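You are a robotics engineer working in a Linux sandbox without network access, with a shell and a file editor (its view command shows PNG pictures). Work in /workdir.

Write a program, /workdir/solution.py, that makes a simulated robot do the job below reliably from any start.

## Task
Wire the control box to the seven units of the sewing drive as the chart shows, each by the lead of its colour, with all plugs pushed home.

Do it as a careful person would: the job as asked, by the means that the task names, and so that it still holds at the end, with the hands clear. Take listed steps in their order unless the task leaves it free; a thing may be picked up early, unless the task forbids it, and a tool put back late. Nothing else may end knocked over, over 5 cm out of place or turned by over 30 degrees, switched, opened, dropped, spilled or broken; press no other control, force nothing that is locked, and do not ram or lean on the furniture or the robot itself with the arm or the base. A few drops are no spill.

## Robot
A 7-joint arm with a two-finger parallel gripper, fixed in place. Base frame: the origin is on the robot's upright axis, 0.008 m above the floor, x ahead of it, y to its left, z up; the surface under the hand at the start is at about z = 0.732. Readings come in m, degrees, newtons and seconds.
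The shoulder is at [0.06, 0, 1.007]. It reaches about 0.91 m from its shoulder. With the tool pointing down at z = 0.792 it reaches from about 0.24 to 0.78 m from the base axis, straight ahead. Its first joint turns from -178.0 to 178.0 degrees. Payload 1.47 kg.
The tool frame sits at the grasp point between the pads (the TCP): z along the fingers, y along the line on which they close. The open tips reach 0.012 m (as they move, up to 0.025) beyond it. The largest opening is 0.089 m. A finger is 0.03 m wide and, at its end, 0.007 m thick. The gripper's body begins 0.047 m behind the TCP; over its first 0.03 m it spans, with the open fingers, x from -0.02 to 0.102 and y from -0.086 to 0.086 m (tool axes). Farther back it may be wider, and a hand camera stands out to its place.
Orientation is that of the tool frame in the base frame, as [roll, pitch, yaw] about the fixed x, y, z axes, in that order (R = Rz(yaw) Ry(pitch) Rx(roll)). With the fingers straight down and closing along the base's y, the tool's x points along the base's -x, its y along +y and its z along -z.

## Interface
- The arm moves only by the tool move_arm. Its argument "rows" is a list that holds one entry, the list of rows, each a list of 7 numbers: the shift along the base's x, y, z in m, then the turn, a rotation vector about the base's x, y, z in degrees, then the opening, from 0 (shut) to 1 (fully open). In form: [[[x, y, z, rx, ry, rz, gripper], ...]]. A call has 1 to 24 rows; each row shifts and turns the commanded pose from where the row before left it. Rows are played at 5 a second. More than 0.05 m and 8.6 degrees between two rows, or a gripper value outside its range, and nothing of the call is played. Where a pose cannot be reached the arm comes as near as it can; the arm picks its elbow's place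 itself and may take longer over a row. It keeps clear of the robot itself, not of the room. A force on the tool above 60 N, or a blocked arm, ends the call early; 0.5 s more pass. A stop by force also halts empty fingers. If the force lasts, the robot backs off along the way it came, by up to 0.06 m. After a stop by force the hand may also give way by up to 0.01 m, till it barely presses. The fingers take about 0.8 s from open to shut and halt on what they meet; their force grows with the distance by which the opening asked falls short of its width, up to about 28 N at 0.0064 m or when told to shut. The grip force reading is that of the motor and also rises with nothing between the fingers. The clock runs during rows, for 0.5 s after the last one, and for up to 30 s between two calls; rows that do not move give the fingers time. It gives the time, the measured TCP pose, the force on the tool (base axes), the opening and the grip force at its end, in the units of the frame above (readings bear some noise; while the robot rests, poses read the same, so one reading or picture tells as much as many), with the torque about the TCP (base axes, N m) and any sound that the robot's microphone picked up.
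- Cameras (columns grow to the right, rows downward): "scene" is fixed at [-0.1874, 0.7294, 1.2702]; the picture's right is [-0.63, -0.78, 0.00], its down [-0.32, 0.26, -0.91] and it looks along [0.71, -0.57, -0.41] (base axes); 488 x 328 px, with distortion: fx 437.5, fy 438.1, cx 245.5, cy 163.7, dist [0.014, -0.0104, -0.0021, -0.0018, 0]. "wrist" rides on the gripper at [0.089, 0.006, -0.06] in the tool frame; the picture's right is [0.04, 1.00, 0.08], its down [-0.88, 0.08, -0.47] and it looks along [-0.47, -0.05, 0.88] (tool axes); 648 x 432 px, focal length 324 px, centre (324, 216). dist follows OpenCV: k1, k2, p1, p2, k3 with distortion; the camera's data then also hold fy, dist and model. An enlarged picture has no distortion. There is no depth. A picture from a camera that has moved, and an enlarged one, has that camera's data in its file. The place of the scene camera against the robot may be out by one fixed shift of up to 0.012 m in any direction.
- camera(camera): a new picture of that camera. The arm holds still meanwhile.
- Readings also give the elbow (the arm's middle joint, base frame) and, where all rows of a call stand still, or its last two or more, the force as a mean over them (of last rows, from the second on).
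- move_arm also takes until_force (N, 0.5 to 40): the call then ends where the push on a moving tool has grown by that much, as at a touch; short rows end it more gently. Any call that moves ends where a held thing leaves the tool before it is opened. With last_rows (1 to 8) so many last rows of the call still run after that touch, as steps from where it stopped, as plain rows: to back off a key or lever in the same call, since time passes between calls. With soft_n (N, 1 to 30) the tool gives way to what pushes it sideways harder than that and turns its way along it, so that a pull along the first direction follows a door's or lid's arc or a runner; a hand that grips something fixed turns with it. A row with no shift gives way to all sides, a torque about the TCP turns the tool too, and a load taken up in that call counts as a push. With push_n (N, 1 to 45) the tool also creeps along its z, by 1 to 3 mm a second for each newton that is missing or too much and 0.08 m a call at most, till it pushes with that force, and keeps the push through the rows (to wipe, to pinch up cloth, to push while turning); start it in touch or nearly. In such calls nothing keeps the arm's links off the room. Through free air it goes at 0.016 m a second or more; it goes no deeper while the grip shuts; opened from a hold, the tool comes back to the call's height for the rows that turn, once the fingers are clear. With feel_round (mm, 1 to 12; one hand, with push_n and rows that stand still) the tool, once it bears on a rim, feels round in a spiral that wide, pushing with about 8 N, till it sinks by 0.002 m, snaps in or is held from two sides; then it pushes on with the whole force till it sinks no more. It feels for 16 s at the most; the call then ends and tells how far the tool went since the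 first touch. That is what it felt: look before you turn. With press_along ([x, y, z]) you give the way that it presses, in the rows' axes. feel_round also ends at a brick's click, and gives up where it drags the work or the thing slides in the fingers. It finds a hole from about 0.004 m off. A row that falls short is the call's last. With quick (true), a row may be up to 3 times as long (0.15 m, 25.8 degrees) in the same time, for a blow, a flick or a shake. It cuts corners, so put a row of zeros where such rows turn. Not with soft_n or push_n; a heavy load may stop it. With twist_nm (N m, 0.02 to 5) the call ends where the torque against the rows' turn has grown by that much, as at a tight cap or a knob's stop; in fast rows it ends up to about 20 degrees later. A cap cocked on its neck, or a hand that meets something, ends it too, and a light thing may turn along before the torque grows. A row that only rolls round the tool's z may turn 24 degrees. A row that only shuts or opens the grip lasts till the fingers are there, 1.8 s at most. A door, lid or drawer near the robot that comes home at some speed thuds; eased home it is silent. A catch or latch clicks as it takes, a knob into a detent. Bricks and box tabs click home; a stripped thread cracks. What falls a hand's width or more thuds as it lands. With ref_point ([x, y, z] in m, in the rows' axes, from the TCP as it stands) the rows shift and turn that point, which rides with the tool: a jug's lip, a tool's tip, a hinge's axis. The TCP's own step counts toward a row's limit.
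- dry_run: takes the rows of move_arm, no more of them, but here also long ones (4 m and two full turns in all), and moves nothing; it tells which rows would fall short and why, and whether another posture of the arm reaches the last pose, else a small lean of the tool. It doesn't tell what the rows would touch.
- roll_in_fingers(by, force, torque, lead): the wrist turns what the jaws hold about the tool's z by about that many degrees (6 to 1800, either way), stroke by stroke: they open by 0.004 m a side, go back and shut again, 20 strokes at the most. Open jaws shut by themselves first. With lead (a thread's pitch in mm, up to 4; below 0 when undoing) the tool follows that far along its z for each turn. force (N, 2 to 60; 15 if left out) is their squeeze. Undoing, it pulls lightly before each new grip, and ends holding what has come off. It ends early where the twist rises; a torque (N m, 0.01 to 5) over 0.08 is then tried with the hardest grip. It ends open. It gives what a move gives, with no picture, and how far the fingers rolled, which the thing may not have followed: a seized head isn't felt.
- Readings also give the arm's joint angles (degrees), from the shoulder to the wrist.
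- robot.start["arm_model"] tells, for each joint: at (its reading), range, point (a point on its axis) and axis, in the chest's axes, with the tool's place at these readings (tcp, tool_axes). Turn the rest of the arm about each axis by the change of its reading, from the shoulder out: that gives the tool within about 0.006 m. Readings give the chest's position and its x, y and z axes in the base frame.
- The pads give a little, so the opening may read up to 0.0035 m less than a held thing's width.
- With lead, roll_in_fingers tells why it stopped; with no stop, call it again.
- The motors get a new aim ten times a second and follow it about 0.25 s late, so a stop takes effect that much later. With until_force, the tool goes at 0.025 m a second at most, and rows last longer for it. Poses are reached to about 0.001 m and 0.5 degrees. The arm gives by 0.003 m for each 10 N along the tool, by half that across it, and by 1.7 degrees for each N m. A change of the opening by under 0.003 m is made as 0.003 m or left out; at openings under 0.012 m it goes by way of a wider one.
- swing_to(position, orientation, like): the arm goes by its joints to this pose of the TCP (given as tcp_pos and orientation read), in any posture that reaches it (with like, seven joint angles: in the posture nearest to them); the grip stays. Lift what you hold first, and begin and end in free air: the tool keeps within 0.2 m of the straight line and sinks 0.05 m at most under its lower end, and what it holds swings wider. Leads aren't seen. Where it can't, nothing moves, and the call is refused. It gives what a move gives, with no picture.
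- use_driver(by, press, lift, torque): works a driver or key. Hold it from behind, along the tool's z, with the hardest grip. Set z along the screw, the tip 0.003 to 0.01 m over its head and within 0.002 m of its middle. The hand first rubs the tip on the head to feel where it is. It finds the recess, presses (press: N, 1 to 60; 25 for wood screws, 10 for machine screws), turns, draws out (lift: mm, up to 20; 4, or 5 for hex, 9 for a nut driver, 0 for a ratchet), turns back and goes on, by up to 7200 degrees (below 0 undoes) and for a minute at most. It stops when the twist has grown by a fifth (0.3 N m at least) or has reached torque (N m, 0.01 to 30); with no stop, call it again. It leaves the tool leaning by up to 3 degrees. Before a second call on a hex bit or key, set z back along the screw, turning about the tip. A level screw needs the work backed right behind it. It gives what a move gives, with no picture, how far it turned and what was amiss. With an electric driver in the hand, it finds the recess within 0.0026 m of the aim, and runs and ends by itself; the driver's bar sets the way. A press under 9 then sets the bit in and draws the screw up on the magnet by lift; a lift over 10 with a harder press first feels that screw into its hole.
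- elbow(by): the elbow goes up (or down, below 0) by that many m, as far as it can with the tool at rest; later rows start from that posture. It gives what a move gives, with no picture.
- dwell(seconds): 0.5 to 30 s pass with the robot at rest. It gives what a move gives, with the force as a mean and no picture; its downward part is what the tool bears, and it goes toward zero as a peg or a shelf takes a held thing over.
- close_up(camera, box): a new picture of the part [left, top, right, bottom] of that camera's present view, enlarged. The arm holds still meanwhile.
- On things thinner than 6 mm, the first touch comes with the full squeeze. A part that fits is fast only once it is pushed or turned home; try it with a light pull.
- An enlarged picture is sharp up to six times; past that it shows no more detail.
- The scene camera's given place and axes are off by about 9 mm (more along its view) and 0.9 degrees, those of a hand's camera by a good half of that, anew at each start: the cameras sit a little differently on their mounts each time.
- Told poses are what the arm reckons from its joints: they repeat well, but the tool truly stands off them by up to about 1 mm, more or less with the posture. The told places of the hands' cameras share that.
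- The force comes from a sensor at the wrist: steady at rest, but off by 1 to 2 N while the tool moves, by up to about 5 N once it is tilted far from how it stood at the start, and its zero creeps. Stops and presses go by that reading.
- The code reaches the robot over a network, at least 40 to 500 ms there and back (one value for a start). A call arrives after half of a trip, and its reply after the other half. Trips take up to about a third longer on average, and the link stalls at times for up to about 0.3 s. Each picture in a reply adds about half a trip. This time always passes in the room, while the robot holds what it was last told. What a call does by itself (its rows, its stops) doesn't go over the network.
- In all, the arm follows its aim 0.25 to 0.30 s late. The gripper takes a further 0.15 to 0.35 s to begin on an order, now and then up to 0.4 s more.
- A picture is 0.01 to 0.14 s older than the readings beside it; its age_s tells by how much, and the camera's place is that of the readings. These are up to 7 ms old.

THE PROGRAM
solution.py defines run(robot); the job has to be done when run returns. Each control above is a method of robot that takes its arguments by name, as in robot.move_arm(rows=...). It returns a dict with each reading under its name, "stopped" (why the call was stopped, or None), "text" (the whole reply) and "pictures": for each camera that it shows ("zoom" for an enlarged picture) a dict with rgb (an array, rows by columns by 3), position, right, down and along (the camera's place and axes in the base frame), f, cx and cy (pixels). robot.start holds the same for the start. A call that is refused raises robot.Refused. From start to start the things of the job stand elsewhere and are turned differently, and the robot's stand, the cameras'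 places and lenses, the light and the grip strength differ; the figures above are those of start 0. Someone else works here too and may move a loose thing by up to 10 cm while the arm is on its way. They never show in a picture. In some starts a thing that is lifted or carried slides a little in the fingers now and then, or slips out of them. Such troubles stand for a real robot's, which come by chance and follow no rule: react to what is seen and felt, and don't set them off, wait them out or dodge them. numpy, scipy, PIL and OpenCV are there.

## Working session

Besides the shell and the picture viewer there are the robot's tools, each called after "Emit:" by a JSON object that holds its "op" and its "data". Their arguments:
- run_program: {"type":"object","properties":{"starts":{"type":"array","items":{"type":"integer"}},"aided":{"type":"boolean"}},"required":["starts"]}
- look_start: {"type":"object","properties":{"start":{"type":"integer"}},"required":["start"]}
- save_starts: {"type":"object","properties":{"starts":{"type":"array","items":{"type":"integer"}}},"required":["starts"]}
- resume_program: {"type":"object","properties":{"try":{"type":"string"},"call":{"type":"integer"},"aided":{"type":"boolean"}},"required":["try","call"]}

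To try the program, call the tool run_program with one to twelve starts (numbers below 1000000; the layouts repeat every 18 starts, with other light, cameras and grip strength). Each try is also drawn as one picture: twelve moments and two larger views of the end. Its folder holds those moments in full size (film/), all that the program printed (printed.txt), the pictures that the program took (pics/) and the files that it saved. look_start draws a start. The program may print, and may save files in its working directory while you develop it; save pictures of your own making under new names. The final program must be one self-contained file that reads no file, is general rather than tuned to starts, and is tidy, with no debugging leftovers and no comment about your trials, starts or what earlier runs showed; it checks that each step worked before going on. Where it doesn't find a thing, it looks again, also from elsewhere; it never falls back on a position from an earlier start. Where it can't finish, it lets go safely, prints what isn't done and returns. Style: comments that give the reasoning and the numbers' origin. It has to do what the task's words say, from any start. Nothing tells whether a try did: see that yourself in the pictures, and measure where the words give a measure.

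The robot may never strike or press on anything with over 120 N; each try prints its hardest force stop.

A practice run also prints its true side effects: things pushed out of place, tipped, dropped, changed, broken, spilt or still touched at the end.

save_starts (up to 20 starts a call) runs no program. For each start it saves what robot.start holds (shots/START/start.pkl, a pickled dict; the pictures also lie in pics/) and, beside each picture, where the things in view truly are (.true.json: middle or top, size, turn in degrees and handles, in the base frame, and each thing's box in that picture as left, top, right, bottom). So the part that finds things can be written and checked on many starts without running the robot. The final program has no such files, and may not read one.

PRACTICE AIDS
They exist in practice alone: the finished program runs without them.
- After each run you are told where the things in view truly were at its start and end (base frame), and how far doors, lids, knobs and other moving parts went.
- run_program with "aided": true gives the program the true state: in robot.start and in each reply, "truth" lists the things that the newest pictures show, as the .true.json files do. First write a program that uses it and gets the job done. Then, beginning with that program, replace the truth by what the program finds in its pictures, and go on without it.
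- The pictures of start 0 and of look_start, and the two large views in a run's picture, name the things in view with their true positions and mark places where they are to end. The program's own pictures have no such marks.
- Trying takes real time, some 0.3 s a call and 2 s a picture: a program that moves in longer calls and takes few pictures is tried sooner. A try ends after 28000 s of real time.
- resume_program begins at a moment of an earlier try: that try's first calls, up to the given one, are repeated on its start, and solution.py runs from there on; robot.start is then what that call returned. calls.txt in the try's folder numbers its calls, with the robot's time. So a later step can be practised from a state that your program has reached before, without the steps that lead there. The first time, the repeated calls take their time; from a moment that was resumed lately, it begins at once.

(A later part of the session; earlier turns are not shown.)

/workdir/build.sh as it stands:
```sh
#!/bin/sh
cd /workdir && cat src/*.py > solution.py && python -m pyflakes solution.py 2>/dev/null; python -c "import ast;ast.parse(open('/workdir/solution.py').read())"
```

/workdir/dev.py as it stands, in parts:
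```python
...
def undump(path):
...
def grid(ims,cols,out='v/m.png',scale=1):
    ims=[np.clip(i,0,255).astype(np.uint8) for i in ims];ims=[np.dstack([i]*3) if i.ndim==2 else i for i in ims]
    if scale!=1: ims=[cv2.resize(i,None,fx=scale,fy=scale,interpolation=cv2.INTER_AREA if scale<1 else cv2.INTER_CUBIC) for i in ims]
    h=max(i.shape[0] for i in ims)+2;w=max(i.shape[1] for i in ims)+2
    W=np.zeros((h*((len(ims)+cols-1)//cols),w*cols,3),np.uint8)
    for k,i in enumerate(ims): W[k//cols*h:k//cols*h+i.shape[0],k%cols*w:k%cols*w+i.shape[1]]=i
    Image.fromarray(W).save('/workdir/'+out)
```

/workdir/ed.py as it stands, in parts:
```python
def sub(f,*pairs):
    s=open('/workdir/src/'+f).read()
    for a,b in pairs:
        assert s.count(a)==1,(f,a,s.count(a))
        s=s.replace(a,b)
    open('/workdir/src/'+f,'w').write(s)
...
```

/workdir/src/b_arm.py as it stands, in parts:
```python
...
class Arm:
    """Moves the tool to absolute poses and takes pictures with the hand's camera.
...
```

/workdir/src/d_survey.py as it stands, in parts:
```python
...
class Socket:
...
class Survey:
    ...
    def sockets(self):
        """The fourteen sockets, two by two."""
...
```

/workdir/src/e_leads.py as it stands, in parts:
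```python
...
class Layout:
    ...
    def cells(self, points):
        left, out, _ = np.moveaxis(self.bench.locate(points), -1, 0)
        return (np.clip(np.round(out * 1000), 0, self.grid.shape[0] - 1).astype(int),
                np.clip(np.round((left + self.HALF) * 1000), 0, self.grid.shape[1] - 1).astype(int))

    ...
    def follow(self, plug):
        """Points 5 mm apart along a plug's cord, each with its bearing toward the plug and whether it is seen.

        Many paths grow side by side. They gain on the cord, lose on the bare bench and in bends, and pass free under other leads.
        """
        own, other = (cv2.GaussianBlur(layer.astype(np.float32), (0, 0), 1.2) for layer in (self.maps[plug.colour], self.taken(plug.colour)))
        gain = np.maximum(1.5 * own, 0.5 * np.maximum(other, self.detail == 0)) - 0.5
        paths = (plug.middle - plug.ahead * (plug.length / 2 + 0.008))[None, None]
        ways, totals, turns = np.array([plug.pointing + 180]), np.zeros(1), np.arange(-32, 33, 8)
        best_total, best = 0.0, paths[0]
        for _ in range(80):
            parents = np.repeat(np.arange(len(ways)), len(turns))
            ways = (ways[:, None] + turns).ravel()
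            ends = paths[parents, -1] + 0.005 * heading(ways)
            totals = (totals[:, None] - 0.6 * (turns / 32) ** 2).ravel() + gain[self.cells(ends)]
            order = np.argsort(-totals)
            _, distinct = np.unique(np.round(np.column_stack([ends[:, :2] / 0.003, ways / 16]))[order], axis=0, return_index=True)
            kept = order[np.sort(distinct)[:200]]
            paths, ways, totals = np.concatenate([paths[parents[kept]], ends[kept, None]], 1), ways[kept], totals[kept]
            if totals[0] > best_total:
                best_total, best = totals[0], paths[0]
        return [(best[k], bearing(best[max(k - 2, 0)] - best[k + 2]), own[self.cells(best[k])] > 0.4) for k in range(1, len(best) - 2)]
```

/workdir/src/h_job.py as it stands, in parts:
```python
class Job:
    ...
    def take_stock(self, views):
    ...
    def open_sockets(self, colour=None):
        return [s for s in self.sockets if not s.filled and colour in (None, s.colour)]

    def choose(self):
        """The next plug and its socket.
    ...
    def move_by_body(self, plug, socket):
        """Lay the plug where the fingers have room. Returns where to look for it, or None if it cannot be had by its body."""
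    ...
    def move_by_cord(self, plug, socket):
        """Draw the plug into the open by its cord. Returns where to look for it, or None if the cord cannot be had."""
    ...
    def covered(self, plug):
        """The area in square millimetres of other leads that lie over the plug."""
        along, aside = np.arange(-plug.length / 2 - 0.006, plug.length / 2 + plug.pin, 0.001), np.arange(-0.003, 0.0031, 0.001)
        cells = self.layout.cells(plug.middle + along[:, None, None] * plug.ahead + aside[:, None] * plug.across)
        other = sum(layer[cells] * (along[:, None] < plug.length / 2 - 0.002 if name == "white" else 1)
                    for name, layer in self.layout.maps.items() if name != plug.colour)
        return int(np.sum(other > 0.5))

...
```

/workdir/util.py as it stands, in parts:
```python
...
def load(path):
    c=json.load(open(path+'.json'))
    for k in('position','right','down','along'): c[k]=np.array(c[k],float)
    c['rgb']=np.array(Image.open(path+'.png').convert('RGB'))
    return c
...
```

```bash
cd /workdir && cat src/d_survey.py; cat dev.py ed.py ev.py
```

```text
class Trouble(Exception):
    """Something that the job cannot go on without was not found."""


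class Socket:
    def __init__(self, name, place, colour, kind, outward):
        self.name, self.place, self.colour, self.kind = name, place, colour, kind
        self.outward = outward   # 1 to the left of the arm's shoulder, -1 to its right
        self.mate, self.filled, self.half_in = None, False, None
        self.misses = self.waits = self.rolls = 0


class Bench:
    """The row of sockets. Bench coordinates run from port 4: to the left, out from the faces, up from the top."""

    def __init__(self, ports, others=()):
        ends = others if len(others) > 1 else ports
        self.left = unit((ends[0] - ends[-1]) * (1, 1, 0))
        self.inward = np.cross(self.left, UP)
        self.facing = bearing(self.inward)
        # Housings and plugs vary in size together. Their measures are given for ports 34.4 mm apart.
        self.size = float(np.clip(np.linalg.norm(ports[0] - ports[-1]) / (6 * 0.0344), 0.93, 1.07))
        self.socket_height = 0.0435 * self.size
        self.origin = ports.mean(0) - UP * self.socket_height
        self.basis = np.stack([self.left, -self.inward, UP])
        self.depth = 0.25   # out to the front edge, till that has been seen
        self.plugged = []   # how far to the left the sockets are that have a plug in

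    def at(self, *where):
        return self.origin + np.stack(np.broadcast_arrays(*where), -1) @ self.basis

    def locate(self, points):
        return (points - self.origin) @ self.basis.T

    def find_edge(self, views):
        """The front edge is the one change of colour that runs the whole length of the bench."""
        out = np.arange(0.2, 0.5, 0.001)
        grid = self.at(np.arange(-0.4, 0.4, 0.004)[None], out[:, None], 0)
        steps = []
        for view in views:
            picture, shown = np.log(view.sample(grid) + 8.0), view.shows(grid, 3)
            steps.append(np.ma.array(np.linalg.norm(picture[4:] - picture[:-4], axis=2), mask=~(shown[4:] & shown[:-4])))
        steps = np.ma.hstack(steps)
        self.depth = float(out[2 + np.argmax(np.ma.median(steps, axis=1).filled(0) * (steps.count(1) > 100))])


class Survey:
    """Finds the box and the units, and measures how the hand's camera really sits on its mount."""

    def __init__(self, arm):
        self.arm = arm
        # The faces are seen with the camera on the robot's side of the hand, which is the wrist's limit
        # either way round. The survey starts near the nearer limit and ends near the other.
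        self.way = 1 if arm.side > bearing(arm.place) else -1
        self.shots, self.charts = [], []
        self.bench = self.landmarks = self.wiring = None

    def shoot(self, target, distance, twist, pitch, zoom):
        self.arm.aim_camera(target, distance, twist, pitch)
        view = self.arm.look(target, zoom)
        view.marks, view.areas = dark_marks(view, np.linalg.norm(target - view.place))
        view.pairs = np.zeros(0, int), np.zeros(0, int)
        self.shots.append(view)
        return view

    def find_box_roughly(self):
        view, first = self.arm.first_view, bearing(self.arm.place)
        height = 0.81   # of the digits, on a bench about 0.735 high
        for step in (0, 35, -35, 70, -70, 18, -18, 52, -52, None):
            marks, _ = dark_marks(view, 0.38)
            rows = rows_of_seven(view, marks, height)
            if rows:
                row = np.mean([view.on_plane(marks[r], UP * height) for r in rows], 0)
                self.bench = Bench(row - UP * 0.025)
                return
            if step is not None:
                self.arm.aim_camera(heading(first + step) * 0.64 + UP * 0.78, 0.42, self.way * 160, 40)
                view = self.arm.look()
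        raise Trouble("the control box was not found")

    def face_box(self, way, wanted):
        """Pictures that show the sockets and both rows of digits. Far and near ones together give the scale."""
        for distance, twist, pitch in ((0.36, 160, 45), (0.24, 160, 48), (0.3, 145, 40), (0.27, 165, 52), (0.38, 140, 50), (0.32, 165, 38)):
            middle = self.bench.at(0, 0, 0.06)
            view = self.shoot(middle, distance, way * twist, pitch, distance / 0.22)
            rows = rows_of_seven(view, view.marks, middle[2])
            rows.sort(key=lambda row: -self.bench.locate(view.on_plane(view.marks[row], middle))[:, 1].mean())
            log("box rows", len(rows))  # DEV
            if len(rows) == 3:
                view.pairs = np.arange(21), np.concatenate(rows)
                if self.landmarks is None:
                    # First guess: the three rows at their usual heights over the bench.
                    self.landmarks = np.vstack([view.on_plane(view.marks[row], self.bench.at(0, 0, up)) for row, up in zip(rows, (0.043, 0.067, 0.081))])
                    self.bench = Bench(self.landmarks[:7])
                wanted -= 1
                if wanted == 0:
                    return
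        raise Trouble("the control box's ports were not made out")

    def circle_box(self):
        """Look at the box's top with the hand turned all ways: the mount's error turns with it, the box does not."""
        top, wanted = self.landmarks[17], 3
        for twist, distance in ((70, 0.28), (0, 0.17), (-70, 0.28), (-45, 0.3), (0, 0.24), (45, 0.3)):
            view = self.shoot(top + heading(bearing(top) + self.way * twist) * abs(twist) * 4e-4, distance, self.way * twist, None, 1.05)
            rows = rows_of_seven(view, view.marks, top[2])
            misses = [np.linalg.norm(view.on_plane(view.marks[row], top).mean(0) - top) for row in rows]
            log("circle", np.array(misses))  # DEV
            if min(misses, default=1.0) < 0.045:
                view.pairs = np.arange(14, 21), rows[np.argmin(misses)]
                wanted -= 1
                if wanted == 0:
                    return
        raise Trouble("the camera could not be checked against the control box")

    def pair_by_place(self, gate):
        for view in self.shots:
            miss = np.linalg.norm(view.pixel(self.landmarks)[:, None] - view.marks[None], axis=2)
            reach = gate * view.f / np.linalg.norm(self.landmarks - view.place, axis=1)
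            on_top = (np.arange(len(self.landmarks)) // 7) == 2
            faced = (self.bench.locate(view.place)[1] > 0.05) | on_top
            near = np.flatnonzero(faced & (miss.min(1, initial=1e9) < reach))
            view.pairs = near, np.array([miss[k].argmin() for k in near], int)

    def adjust(self, top=None):
        """Fit the mount's error and the landmarks to all pictures, and to the bench's height once that is felt."""
        def misfit(x):
            points, parts = x[6:].reshape(-1, 3), []
            for view in self.shots:
                seen, marks = points[view.pairs[0]], view.marks[view.pairs[1]]
                parts.append((view.correct(x[:6]).pixel(seen) - marks) / view.f * np.linalg.norm(seen - view.place, axis=1)[:, None])
            # All sockets stand in one level line, to about half a millimetre.
            sockets = self.bench.locate(np.vstack([points[:7], points[21:]]))
            _, out, up = (sockets - sockets.mean(0)).T
            line = np.concatenate([up, out - np.polyval(np.polyfit(sockets[:, 0], out, 1), sockets[:, 0])])
            if top is not None:
                line = np.append(line, 4 * (points[:7, 2].mean() - top - self.bench.socket_height))
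            # Errors in units of the arm's own scatter, 0.2 mm, and weak ties to the values so far.
            return np.concatenate([np.vstack(parts).ravel() / 2e-4, line / 3e-4, x[:6] / 0.01, (points - self.landmarks).ravel() / 0.03])

        fit = least_squares(misfit, np.concatenate([self.arm.fix, self.landmarks.ravel()]), x_scale=1e-3, ftol=1e-5)
        fit = least_squares(misfit, fit.x, loss="soft_l1", x_scale=1e-3, ftol=1e-5)
        self.arm.fix, self.landmarks = fit.x[:6], fit.x[6:].reshape(-1, 3)
        log("adjust", [len(v.pairs[0]) for v in self.shots], self.arm.fix * 1e3, float(np.sqrt(np.mean(fit.fun ** 2))))  # DEV
        for view in self.shots + self.charts:
            view.correct(self.arm.fix)
        self.bench = Bench(self.landmarks[:7], self.landmarks[21:])

    def face_area(self, view, index, place):
        """The true area of a mark on a front face."""
        ray = view.ray(view.marks[index])
        return view.areas[index] * (np.linalg.norm(place - view.place) / view.f) ** 2 * (ray @ view.axes[:, 2]) ** 3 / abs(ray @ self.bench.inward)

    def unit_holes(self):
        """Marks beside the box that two pictures both put at the sockets' height and in the line of the faces."""
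        level = self.landmarks[:7].mean(0)
        found = []
        for view in self.shots:
            places = view.on_plane(view.marks, level)
            left, out, _ = self.bench.locate(places).T
            frontal = view.ray(view.marks) @ self.bench.inward > 0.4
            for k in np.flatnonzero(frontal & (np.abs(out) < 0.008) & (np.abs(left) > 0.14) & (np.abs(left) < 0.6)):
                if 7e-6 < self.face_area(view, k, places[k]) < 170e-6:
                    found.append((view, places[k]))
        holes = []
        for view, place in found:
            same = [p for v, p in found if np.linalg.norm(p - place) < 0.0018]
            if len(same) >= 2:
                holes.append((len(same), np.mean(same, 0)))
        kept = []
        for _, place in sorted(holes, key=lambda hole: -hole[0]):
            if all(np.linalg.norm(place - other) > 0.04 for other in kept):
                kept.append(place)
        return sorted(kept, key=lambda place: -self.bench.locate(place)[0])

    def shoot_units(self, way, pitch=46, farther=0.0):
        """Two pictures of the units on one side of the box (1 for the left, -1 for the right)."""
        for left, distance, zoom, more in ((0.27, 0.33, 1.35, -4), (0.31, 0.25, 1.05, 4)):
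            target = self.bench.at(way * (left + farther), 0, 0.045)
            # The camera's tilt, turned sideways, makes up for the angle between the arm and the faces.
            aslant = np.clip(way * wrap(bearing(target) - self.bench.facing), 15, 45)
            self.shoot(target, distance, way * (180 - aslant), pitch + more, zoom)

    def shoot_chart(self, way, distance=0.42, pitch=52):
        middle = self.bench.at(0, -0.2, 0.15)
        self.arm.aim_camera(middle, distance, way * 160, pitch)
        self.charts.append(self.arm.look(middle, distance / 0.3))

    def sightings(self, place):
        """The pictures that show a mark at this place on a front face, the most telling first."""
        seen = []
        for view in self.shots:
            miss = np.linalg.norm(view.marks - view.pixel(place), axis=1)
            detail = view.f / np.linalg.norm(place - view.place)
            square_on = unit(place - view.place) @ self.bench.inward
            if square_on > 0.4 and miss.min(initial=1e9) < 0.001 * detail:
                seen.append((detail * square_on, view, self.face_area(view, miss.argmin(), place)))
        return sorted(seen, key=lambda s: -s[0])

    def hole_area(self, place):
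        return float(np.median([area for _, _, area in self.sightings(place)[:3]] or [np.nan]))

    def label(self, place):
        """The print over a socket, square on, at half a millimetre a pixel. None if no picture has all of it."""
        grid = place - np.arange(-0.032, 0.032, 0.0005)[None, :, None] * self.bench.left + np.arange(0.034, 0.009, -0.0005)[:, None, None] * UP
        return next((darkness(view.sample(grid), 5) for _, view, _ in self.sightings(place) if view.shows(grid).all()), None)

    def read_chart(self):
        """For each port, its lead's colour and the landmark of its unit's socket. None unless the reading is sure."""
        labels = {k: self.label(self.landmarks[k]) for k in range(21, len(self.landmarks))}
        units = [k for k, label in labels.items() if label is not None]
        for chart in self.charts[::-1] if len(units) >= 7 else ():
            rows = chart_rows(chart, self.bench)
            if rows:
                alike = np.array([[likeness(word, labels[k]) for k in units] for _, word in rows])
                lines, picks = linear_sum_assignment(-alike)
                log("chart", [name for name, _ in rows], picks, alike[lines, picks].round(2))  # DEV
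                # The same word scores about 0.9 and another one under 0.7. Six sure names leave the seventh.
                if np.sum(alike[lines, picks] > 0.75) >= (6 if len(units) == 7 else 7):
                    return [(colour, units[pick]) for (colour, _), pick in zip(rows, picks)]
        return None

    def run(self):
        self.find_box_roughly()
        self.face_box(self.way, 2)
        self.shoot_chart(self.way)
        self.shoot_units(self.way)
        self.circle_box()
        self.face_box(-self.way, 1)
        self.shoot_units(-self.way)
        self.adjust()
        self.pair_by_place(0.0025)
        self.adjust()
        for again in ((40, 0.06, 0.45), (52, -0.04, 0.38), (44, 0.12, 0.42), None):
            self.landmarks = np.vstack([self.landmarks[:21], *self.unit_holes()])
            self.pair_by_place(0.0015)
            self.adjust()
            self.wiring = self.read_chart()
            if self.wiring:
                dump("survey", (self.shots, self.charts, self.landmarks, self.bench))  # DEV
                return
            if again:
                pitch, farther, distance = again
                for way in (self.way, -self.way):
                    self.shoot_units(way, pitch, farther)
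                    self.shoot_chart(way, distance, pitch + 8)
        raise Trouble("the chart could not be matched with the units' labels")

    def sockets(self):
        """The fourteen sockets, two by two."""
        sockets = []
        for port, (colour, other) in enumerate(self.wiring):
            # The three kinds of hole measure about 14, 29 and 115 square millimetres.
            area = np.nanmean([self.hole_area(self.landmarks[k]) for k in (port, other)])
            kind = "jack" if area < 21e-6 else "barrel" if area < 58e-6 else "flat"
            for name, place in ((f"port {port + 1}", self.landmarks[port]), (f"the unit for port {port + 1}", self.landmarks[other])):
                sockets.append(Socket(name, place, colour, kind, np.sign((place - self.arm.shoulder) @ self.bench.left)))
            sockets[-1].mate, sockets[-2].mate = sockets[-2:]
        return sockets
import glob,pickle,sys,time
for _f in sorted(glob.glob('/workdir/src/*.py')): exec(compile(open(_f).read(),_f,'exec'))
from PIL import Image
np.set_printoptions(precision=4,suppress=True,linewidth=170)
def log(*a): print(*[np.round(x,4).tolist() if isinstance(x,np.ndarray) else round(float(x),4) if isinstance(x,float) else x for x in a])
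def dump(*a): pass
def undump(path):
    def conv(o):
        if isinstance(o,list): return [conv(a) for a in o]
        if isinstance(o,dict):
            d={k:conv(a) for k,a in o.items() if k!='__c'}
            if '__c' in o:
                x=object.__new__(globals()[o['__c']]);x.__dict__.update(d);return x
            return d
        return o
    return conv(pickle.load(open(path,'rb')))
def grid(ims,cols,out='v/m.png',scale=1):
    ims=[np.clip(i,0,255).astype(np.uint8) for i in ims];ims=[np.dstack([i]*3) if i.ndim==2 else i for i in ims]
    if scale!=1: ims=[cv2.resize(i,None,fx=scale,fy=scale,interpolation=cv2.INTER_AREA if scale<1 else cv2.INTER_CUBIC) for i in ims]
    h=max(i.shape[0] for i in ims)+2;w=max(i.shape[1] for i in ims)+2
    W=np.zeros((h*((len(ims)+cols-1)//cols),w*cols,3),np.uint8)
    for k,i in enumerate(ims): W[k//cols*h:k//cols*h+i.shape[0],k%cols*w:k%cols*w+i.shape[1]]=i
    Image.fromarray(W).save('/workdir/'+out)
def sub(f,*pairs):
    s=open('/workdir/src/'+f).read()
    for a,b in pairs:
        assert s.count(a)==1,(f,a,s.count(a))
        s=s.replace(a,b)
    open('/workdir/src/'+f,'w').write(s)
def cut(f,a,b,new):
    """replace from the start of a up to the start of b (b None: to the end)"""
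    s=open('/workdir/src/'+f).read()
    assert s.count(a)==1,(f,a,s.count(a))
    i=s.index(a);j=len(s) if b is None else s.index(b,i+1)
    open('/workdir/src/'+f,'w').write(s[:i]+new+s[j:])
import sys,glob,re,collections
for run in sorted(glob.glob('/workdir/runs/'+sys.argv[1]+'*'),key=lambda r:int(r.split('start')[-1])):
    T=open(run+'/log.txt').read().splitlines()
    L=[l for l in T if not l.startswith('    ')]
    c=collections.Counter()
    for l in L:
        for k in ('=====','by body','by cord','REAR','CARRY HIGH','CARRY FAILED','SNAG','HELD FAST','plug in','TURN','UNSEATED','HOP','LOST'):
            if l.startswith(k): c[k]+=1
        if re.match(r'close \w+ \[\]',l): c['blind']+=1
        if l.startswith('RESULT') and l.endswith('False'): c['nosnap']+=1
        if l.startswith('plan') and ' True ' in l: c['edge']+=1
    hard=[l for l in T if 'stopped' in l and 'changed b' not in l and l.startswith('    ')]
    print(run.split('/')[-1],dict(c),'hard',len(hard) or '')
```

```bash
cd /workdir && cat > t30.py <<'EOF'
exec(open('dev.py').read())
import types
class FakeArm:
    pass
st=pickle.load(open(sorted(glob.glob('shots/*/start.pkl'))[0],'rb'))
class R: start=st
arm=Arm(R)
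ims=[]
for f in [sorted(glob.glob(f'runs/021_start{k}/stock*.pkl'))[i] for k,i in ((10,0),(10,12),(13,3),(5,2))]:
    views,bench,pal,S=undump(f)
    bench.plugged=[]
    job=object.__new__(Job);job.arm=arm;job.bench=bench;job.palette=pal;job.mistaken=[];job.failed=[];job.loose={}
    job.sockets=[Socket(n,p,c,k,np.sign((p-arm.shoulder)@bench.left)) for n,p,c,k,fl in S]
    for s,x in zip(job.sockets,S): s.filled=x[4]
    for a,b in zip(job.sockets[::2],job.sockets[1::2]): a.mate,b.mate=b,a
    t=time.process_time();job.take_stock(views);print('stock time',time.process_time()-t)
    job.relocate=lambda *a: True
    im=np.zeros((*job.layout.grid.shape[:2],3),np.float32)
    cols=dict(red=(255,0,0),orange=(255,140,0),yellow=(255,255,0),green=(0,200,0),blue=(40,80,255),purple=(180,0,220),white=(255,255,255))
    for c,l in job.layout.maps.items(): im+=l[...,None]*np.array(cols[c])*.7
    im=np.clip(im,0,255).astype(np.uint8)
    for c,ps in job.loose.items():
        for p in ps:
            t=time.process_time();tr=job.layout.follow(p);t1=time.process_time()-t
            for q,w,seen in tr:
                r,cc=job.layout.cells(q);cv2.circle(im,(int(cc),int(r)),1,(0,255,255) if seen else (255,255,255),-1)
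            s=job.open_sockets(c)[0]
            t=time.process_time();a=job.move_by_cord(p,s);t2=time.process_time()-t
            t=time.process_time();b=job.move_by_body(p,s);t3=time.process_time()-t
            print(c,len(tr),round(t1,2),round(t2,2),round(t3,2),a is not None,b is not None,job.covered(p))
    print(job.choose())
    ims.append(im[:,::-1])
grid(ims,1)
EOF
python3 t30.py 2>&1 | grep -v '^seated\|^by ' | tail -70
```

```text
stock {'blue': [(0.398, 0.158, 83, 0.99), (-0.061, 0.057, -120, 0.89)], 'green': [(0.168, 0.012, 79, 0.96), (-0.343, 0.057, -93, 0.94)], 'yellow': [(-0.172, 0.227, -104, 0.94), (0.334, 0.278, 95, 0.8)], 'red': [(-0.281, 0.135, -96, 0.96), (0.225, 0.072, 84, 0.92)], 'white': [(-0.302, 0.269, -104, 1.08), (0.191, 0.318, 95, 1.07)], 'orange': [(-0.254, 0.083, -92, 0.93), (0.233, 0.055, 70, 0.89)], 'purple': [(-0.235, 0.191, -134, 0.97), (0.219, 0.187, 68, 0.94)]}
stock time 2.441314664
blue 78 0.1 0.17 0.01 True True 0
blue 78 0.1 0.23 0.02 True True 0
green 78 0.1 0.29 0.09 True False 0
green 74 0.09 0.23 0.03 True True 0
yellow 78 0.09 0.16 0.01 True True 0
yellow 78 0.09 0.15 0.01 True True 0
red 78 0.09 0.17 0.01 True True 0
red 78 0.09 0.17 0.0 True False 0
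white 78 0.09 0.16 0.01 True True 0
white 78 0.1 0.16 0.01 True True 0
orange 78 0.09 0.22 0.01 True True 0
orange 78 0.09 0.25 0.02 True True 1
purple 78 0.09 0.18 0.01 True True 0
purple 78 0.1 0.16 0.01 True True 0
(<__main__.Plug object at 0x7fe9f0cf6bd0>, <__main__.Socket object at 0x7fe9f111dcd0>)
stock {'blue': [(0.331, 0.2, 108, 0.97)], 'green': [(0.096, 0.054, 75, 0.81)], 'yellow': [(-0.171, 0.227, -104, 0.94), (0.335, 0.277, 95, 0.83)], 'white': [(-0.302, 0.27, -105, 1.07), (0.191, 0.318, 97, 1.06)], 'purple': [(0.229, 0.189, 80, 0.97), (-0.284, 0.19, -87, 0.95)]}
stock time 2.0655591949999996
blue 78 0.1 0.17 0.01 True True 0
green 78 0.1 0.13 0.11 False False 129
yellow 78 0.1 0.18 0.01 True True 0
yellow 78 0.1 0.15 0.01 True True 0
white 78 0.09 0.15 0.01 True True 0
white 78 0.09 0.16 0.01 True True 0
purple 78 0.09 0.15 0.01 True True 5
purple 78 0.09 0.16 0.01 True True 0
(<__main__.Plug object at 0x7fe9f0cf74d0>, <__main__.Socket object at 0x7fe9f113b5f0>)
stock {'blue': [(-0.109, 0.159, -67, 0.99), (0.381, 0.103, 56, 0.98)], 'yellow': [(0.313, 0.244, 88, 0.81), (-0.177, 0.306, -116, 0.72)], 'red': [(-0.326, 0.149, -80, 0.97), (0.171, 0.061, 77, 0.96)], 'white': [(0.156, 0.287, 114, 1.11), (-0.347, 0.282, -81, 1.08)], 'orange': [(-0.143, 0.106, -90, 0.94), (0.367, 0.069, 84, 0.86)], 'purple': [(-0.246, 0.223, -89, 0.99), (0.259, 0.219, 109, 0.98)]}
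stock time 2.427247047
blue 78 0.09 0.17 0.01 True True 0
blue 78 0.1 0.16 0.01 True True 0
yellow 78 0.09 0.17 0.01 True True 0
yellow 78 0.09 0.17 0.01 True True 0
red 78 0.09 0.15 0.01 True True 0
red 78 0.09 0.18 0.07 True True 46
white 78 0.09 0.15 0.01 True True 0
white 78 0.09 0.15 0.01 True True 0
orange 78 0.09 0.19 0.01 True True 0
orange 78 0.09 0.15 0.01 True True 0
purple 78 0.09 0.15 0.01 True True 0
purple 78 0.09 0.19 0.01 True True 1
(<__main__.Plug object at 0x7fe9f0cf7dd0>, <__main__.Socket object at 0x7fe9edf7d230>)
stock {'blue': [(0.317, 0.094, 64, 0.98), (-0.165, 0.192, -93, 0.94)], 'green': [(0.223, 0.095, 103, 0.91), (-0.246, 0.075, -61, 0.82)], 'yellow': [(-0.12, 0.228, -90, 0.93), (0.391, 0.235, 92, 0.76)], 'white': [(0.139, 0.304, 70, 1.05), (-0.345, 0.24, -72, 1.02)], 'orange': [(-0.129, 0.068, -72, 0.91), (0.36, 0.142, 68, 0.88)], 'purple': [(-0.254, 0.161, -112, 0.99), (0.24, 0.265, 111, 0.98)]}
stock time 2.520343745999998
blue 78 0.09 0.16 0.01 True True 0
blue 78 0.09 0.19 0.01 True True 0
green 78 0.09 0.15 0.01 True True 0
green 78 0.09 0.18 0.04 True True 147
yellow 78 0.09 0.15 0.01 True True 0
yellow 78 0.09 0.15 0.01 True True 0
white 78 0.09 0.17 0.01 True True 0
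white 65 0.09 0.15 0.01 True True 0
orange 78 0.09 0.16 0.01 True True 0
orange 78 0.09 0.15 0.01 True True 0
purple 78 0.09 0.16 0.01 True True 0
purple 78 0.09 0.17 0.01 True True 0
(<__main__.Plug object at 0x7fe9f0cf7a10>, <__main__.Socket object at 0x7fe9edf7c470>)
```

View /workdir/v/m.png

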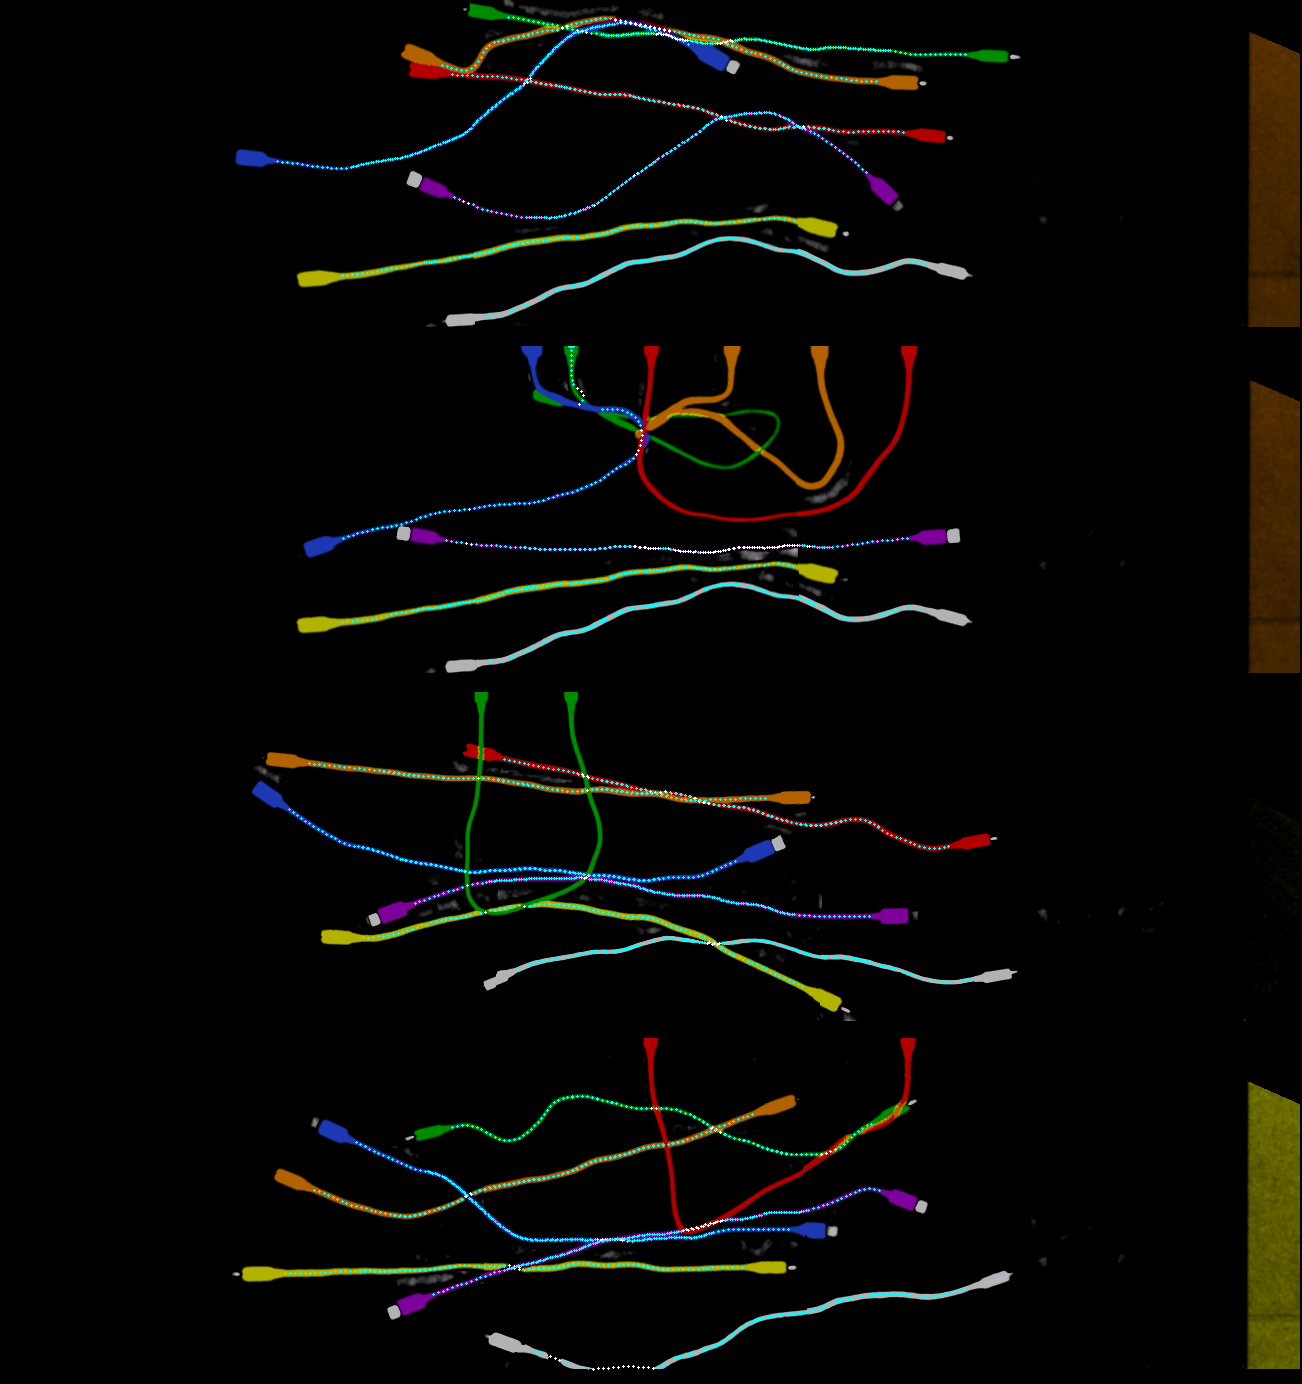

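```bash
cd /workdir && cat > /tmp/e.py <<'EOF'
from ed import *
sub('e_leads.py',("""        paths = (plug.middle - plug.ahead * (plug.length / 2 + 0.008))[None, None]
""","""        gain[0] = -0.1   # this row stands for all that is behind the faces
        paths = (plug.middle - plug.ahead * (plug.length / 2 + 0.008))[None, None]
"""))
EOF
python3 -c "import sys;sys.path.insert(0,'.');exec(open('/tmp/e.py').read())" && python3 t30.py 2>&1 | grep -v '^seated' | sed -n '42,72p'; ./build.sh
```

```text
purple 78 0.09 0.15 0.01 True True 0
(<__main__.Plug object at 0x7f75234f6bd0>, <__main__.Socket object at 0x7f752391dcd0>)
stock {'blue': [(0.331, 0.2, 108, 0.97)], 'green': [(0.096, 0.054, 75, 0.81)], 'yellow': [(-0.171, 0.227, -104, 0.94), (0.335, 0.277, 95, 0.83)], 'white': [(-0.302, 0.27, -105, 1.07), (0.191, 0.318, 97, 1.06)], 'purple': [(0.229, 0.189, 80, 0.97), (-0.284, 0.19, -87, 0.95)]}
stock time 1.8148338660000007
by cord [0.2869, 0.1856, 0.0022] [0.038, 0.0124, 0.0] [0.3689, 0.2122, 0.006] 1.9976 0.028 0.0012
by body 0 0 0.0 [0.3499, 0.206, 0.006] 0.0 0.0288
blue 78 0.09 0.16 0.01 True True 0
by cord [-0.0295, 0.1053, 0.0022] [-0.1425, 0.0727, 0.0] [-0.0497, 0.1161, 0.006] 4.0 0.0136 0.0066
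green 78 0.09 0.17 0.1 True False 129
by cord [-0.0151, 0.2238, 0.0022] [0.0218, -0.0336, 0.0] [-0.1409, 0.2223, 0.006] -52.6448 0.0035 0.0078
by body 0 0 0.0 [-0.2216, 0.2291, 0.006] 20.0 0.0248
yellow 78 0.09 0.16 0.01 True True 0
by cord [0.2874, 0.2738, 0.0022] [0.0399, 0.0021, 0.0] [0.3731, 0.2764, 0.006] 13.738 0.028 0.0012
by body 0 0 0.0 [0.3546, 0.279, 0.006] 0.0 0.0288
yellow 78 0.09 0.14 0.01 True True 0
by cord [-0.2558, 0.2609, 0.0022] [-0.0399, -0.0021, 0.0] [-0.3343, 0.2799, 0.006] -60.0 0.028 0.0012
by body 0 0 0.0 [-0.3215, 0.2749, 0.006] 0.0 0.0288
white 78 0.08 0.14 0.01 True True 0
by cord [0.1441, 0.3127, 0.0022] [0.196, -0.0999, 0.0] [0.2982, 0.2347, 0.006] 60.0 0.0012 0.0012
by body 0 0 0.0 [0.253, 0.2246, 0.006] -20.0 0.0213
white 78 0.09 0.14 0.01 True True 0
by cord [0.1734, 0.1983, 0.0022] [0.1956, -0.0416, 0.0] [0.3146, 0.1516, 0.006] 60.0 0.02 0.0018
by body 44.0 4 -0.016 [0.2358, 0.2287, 0.006] 20.0 0.0271
purple 78 0.09 0.15 0.01 True True 5
by cord [-0.2178, 0.196, 0.0022] [-0.0247, 0.0761, 0.0] [-0.2491, 0.2099, 0.006] 60.0 0.026 0.0024
by body 10 10 0.0 [-0.2957, 0.2299, 0.006] -20.0 0.0269
purple 78 0.09 0.15 0.01 True True 0
(<__main__.Plug object at 0x7f75234f74d0>, <__main__.Socket object at 0x7f752393b5f0>)
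stock {'blue': [(-0.109, 0.159, -67, 0.99), (0.381, 0.103, 56, 0.98)], 'yellow': [(0.313, 0.244, 88, 0.81), (-0.177, 0.306, -116, 0.72)], 'red': [(-0.326, 0.149, -80, 0.97), (0.171, 0.061, 77, 0.96)], 'white': [(0.156, 0.287, 114, 1.11), (-0.347, 0.282, -81, 1.08)], 'orange': [(-0.143, 0.106, -90, 0.94), (0.367, 0.069, 84, 0.86)], 'purple': [(-0.246, 0.223, -89, 0.99), (0.259, 0.219, 109, 0.98)]}
stock time 2.311252908
by cord [-0.0672, 0.177, 0.0022] [-0.18, -0.0006, 0.0] [-0.2015, 0.1746, 0.006] 60.0 0.021 0.0012
```

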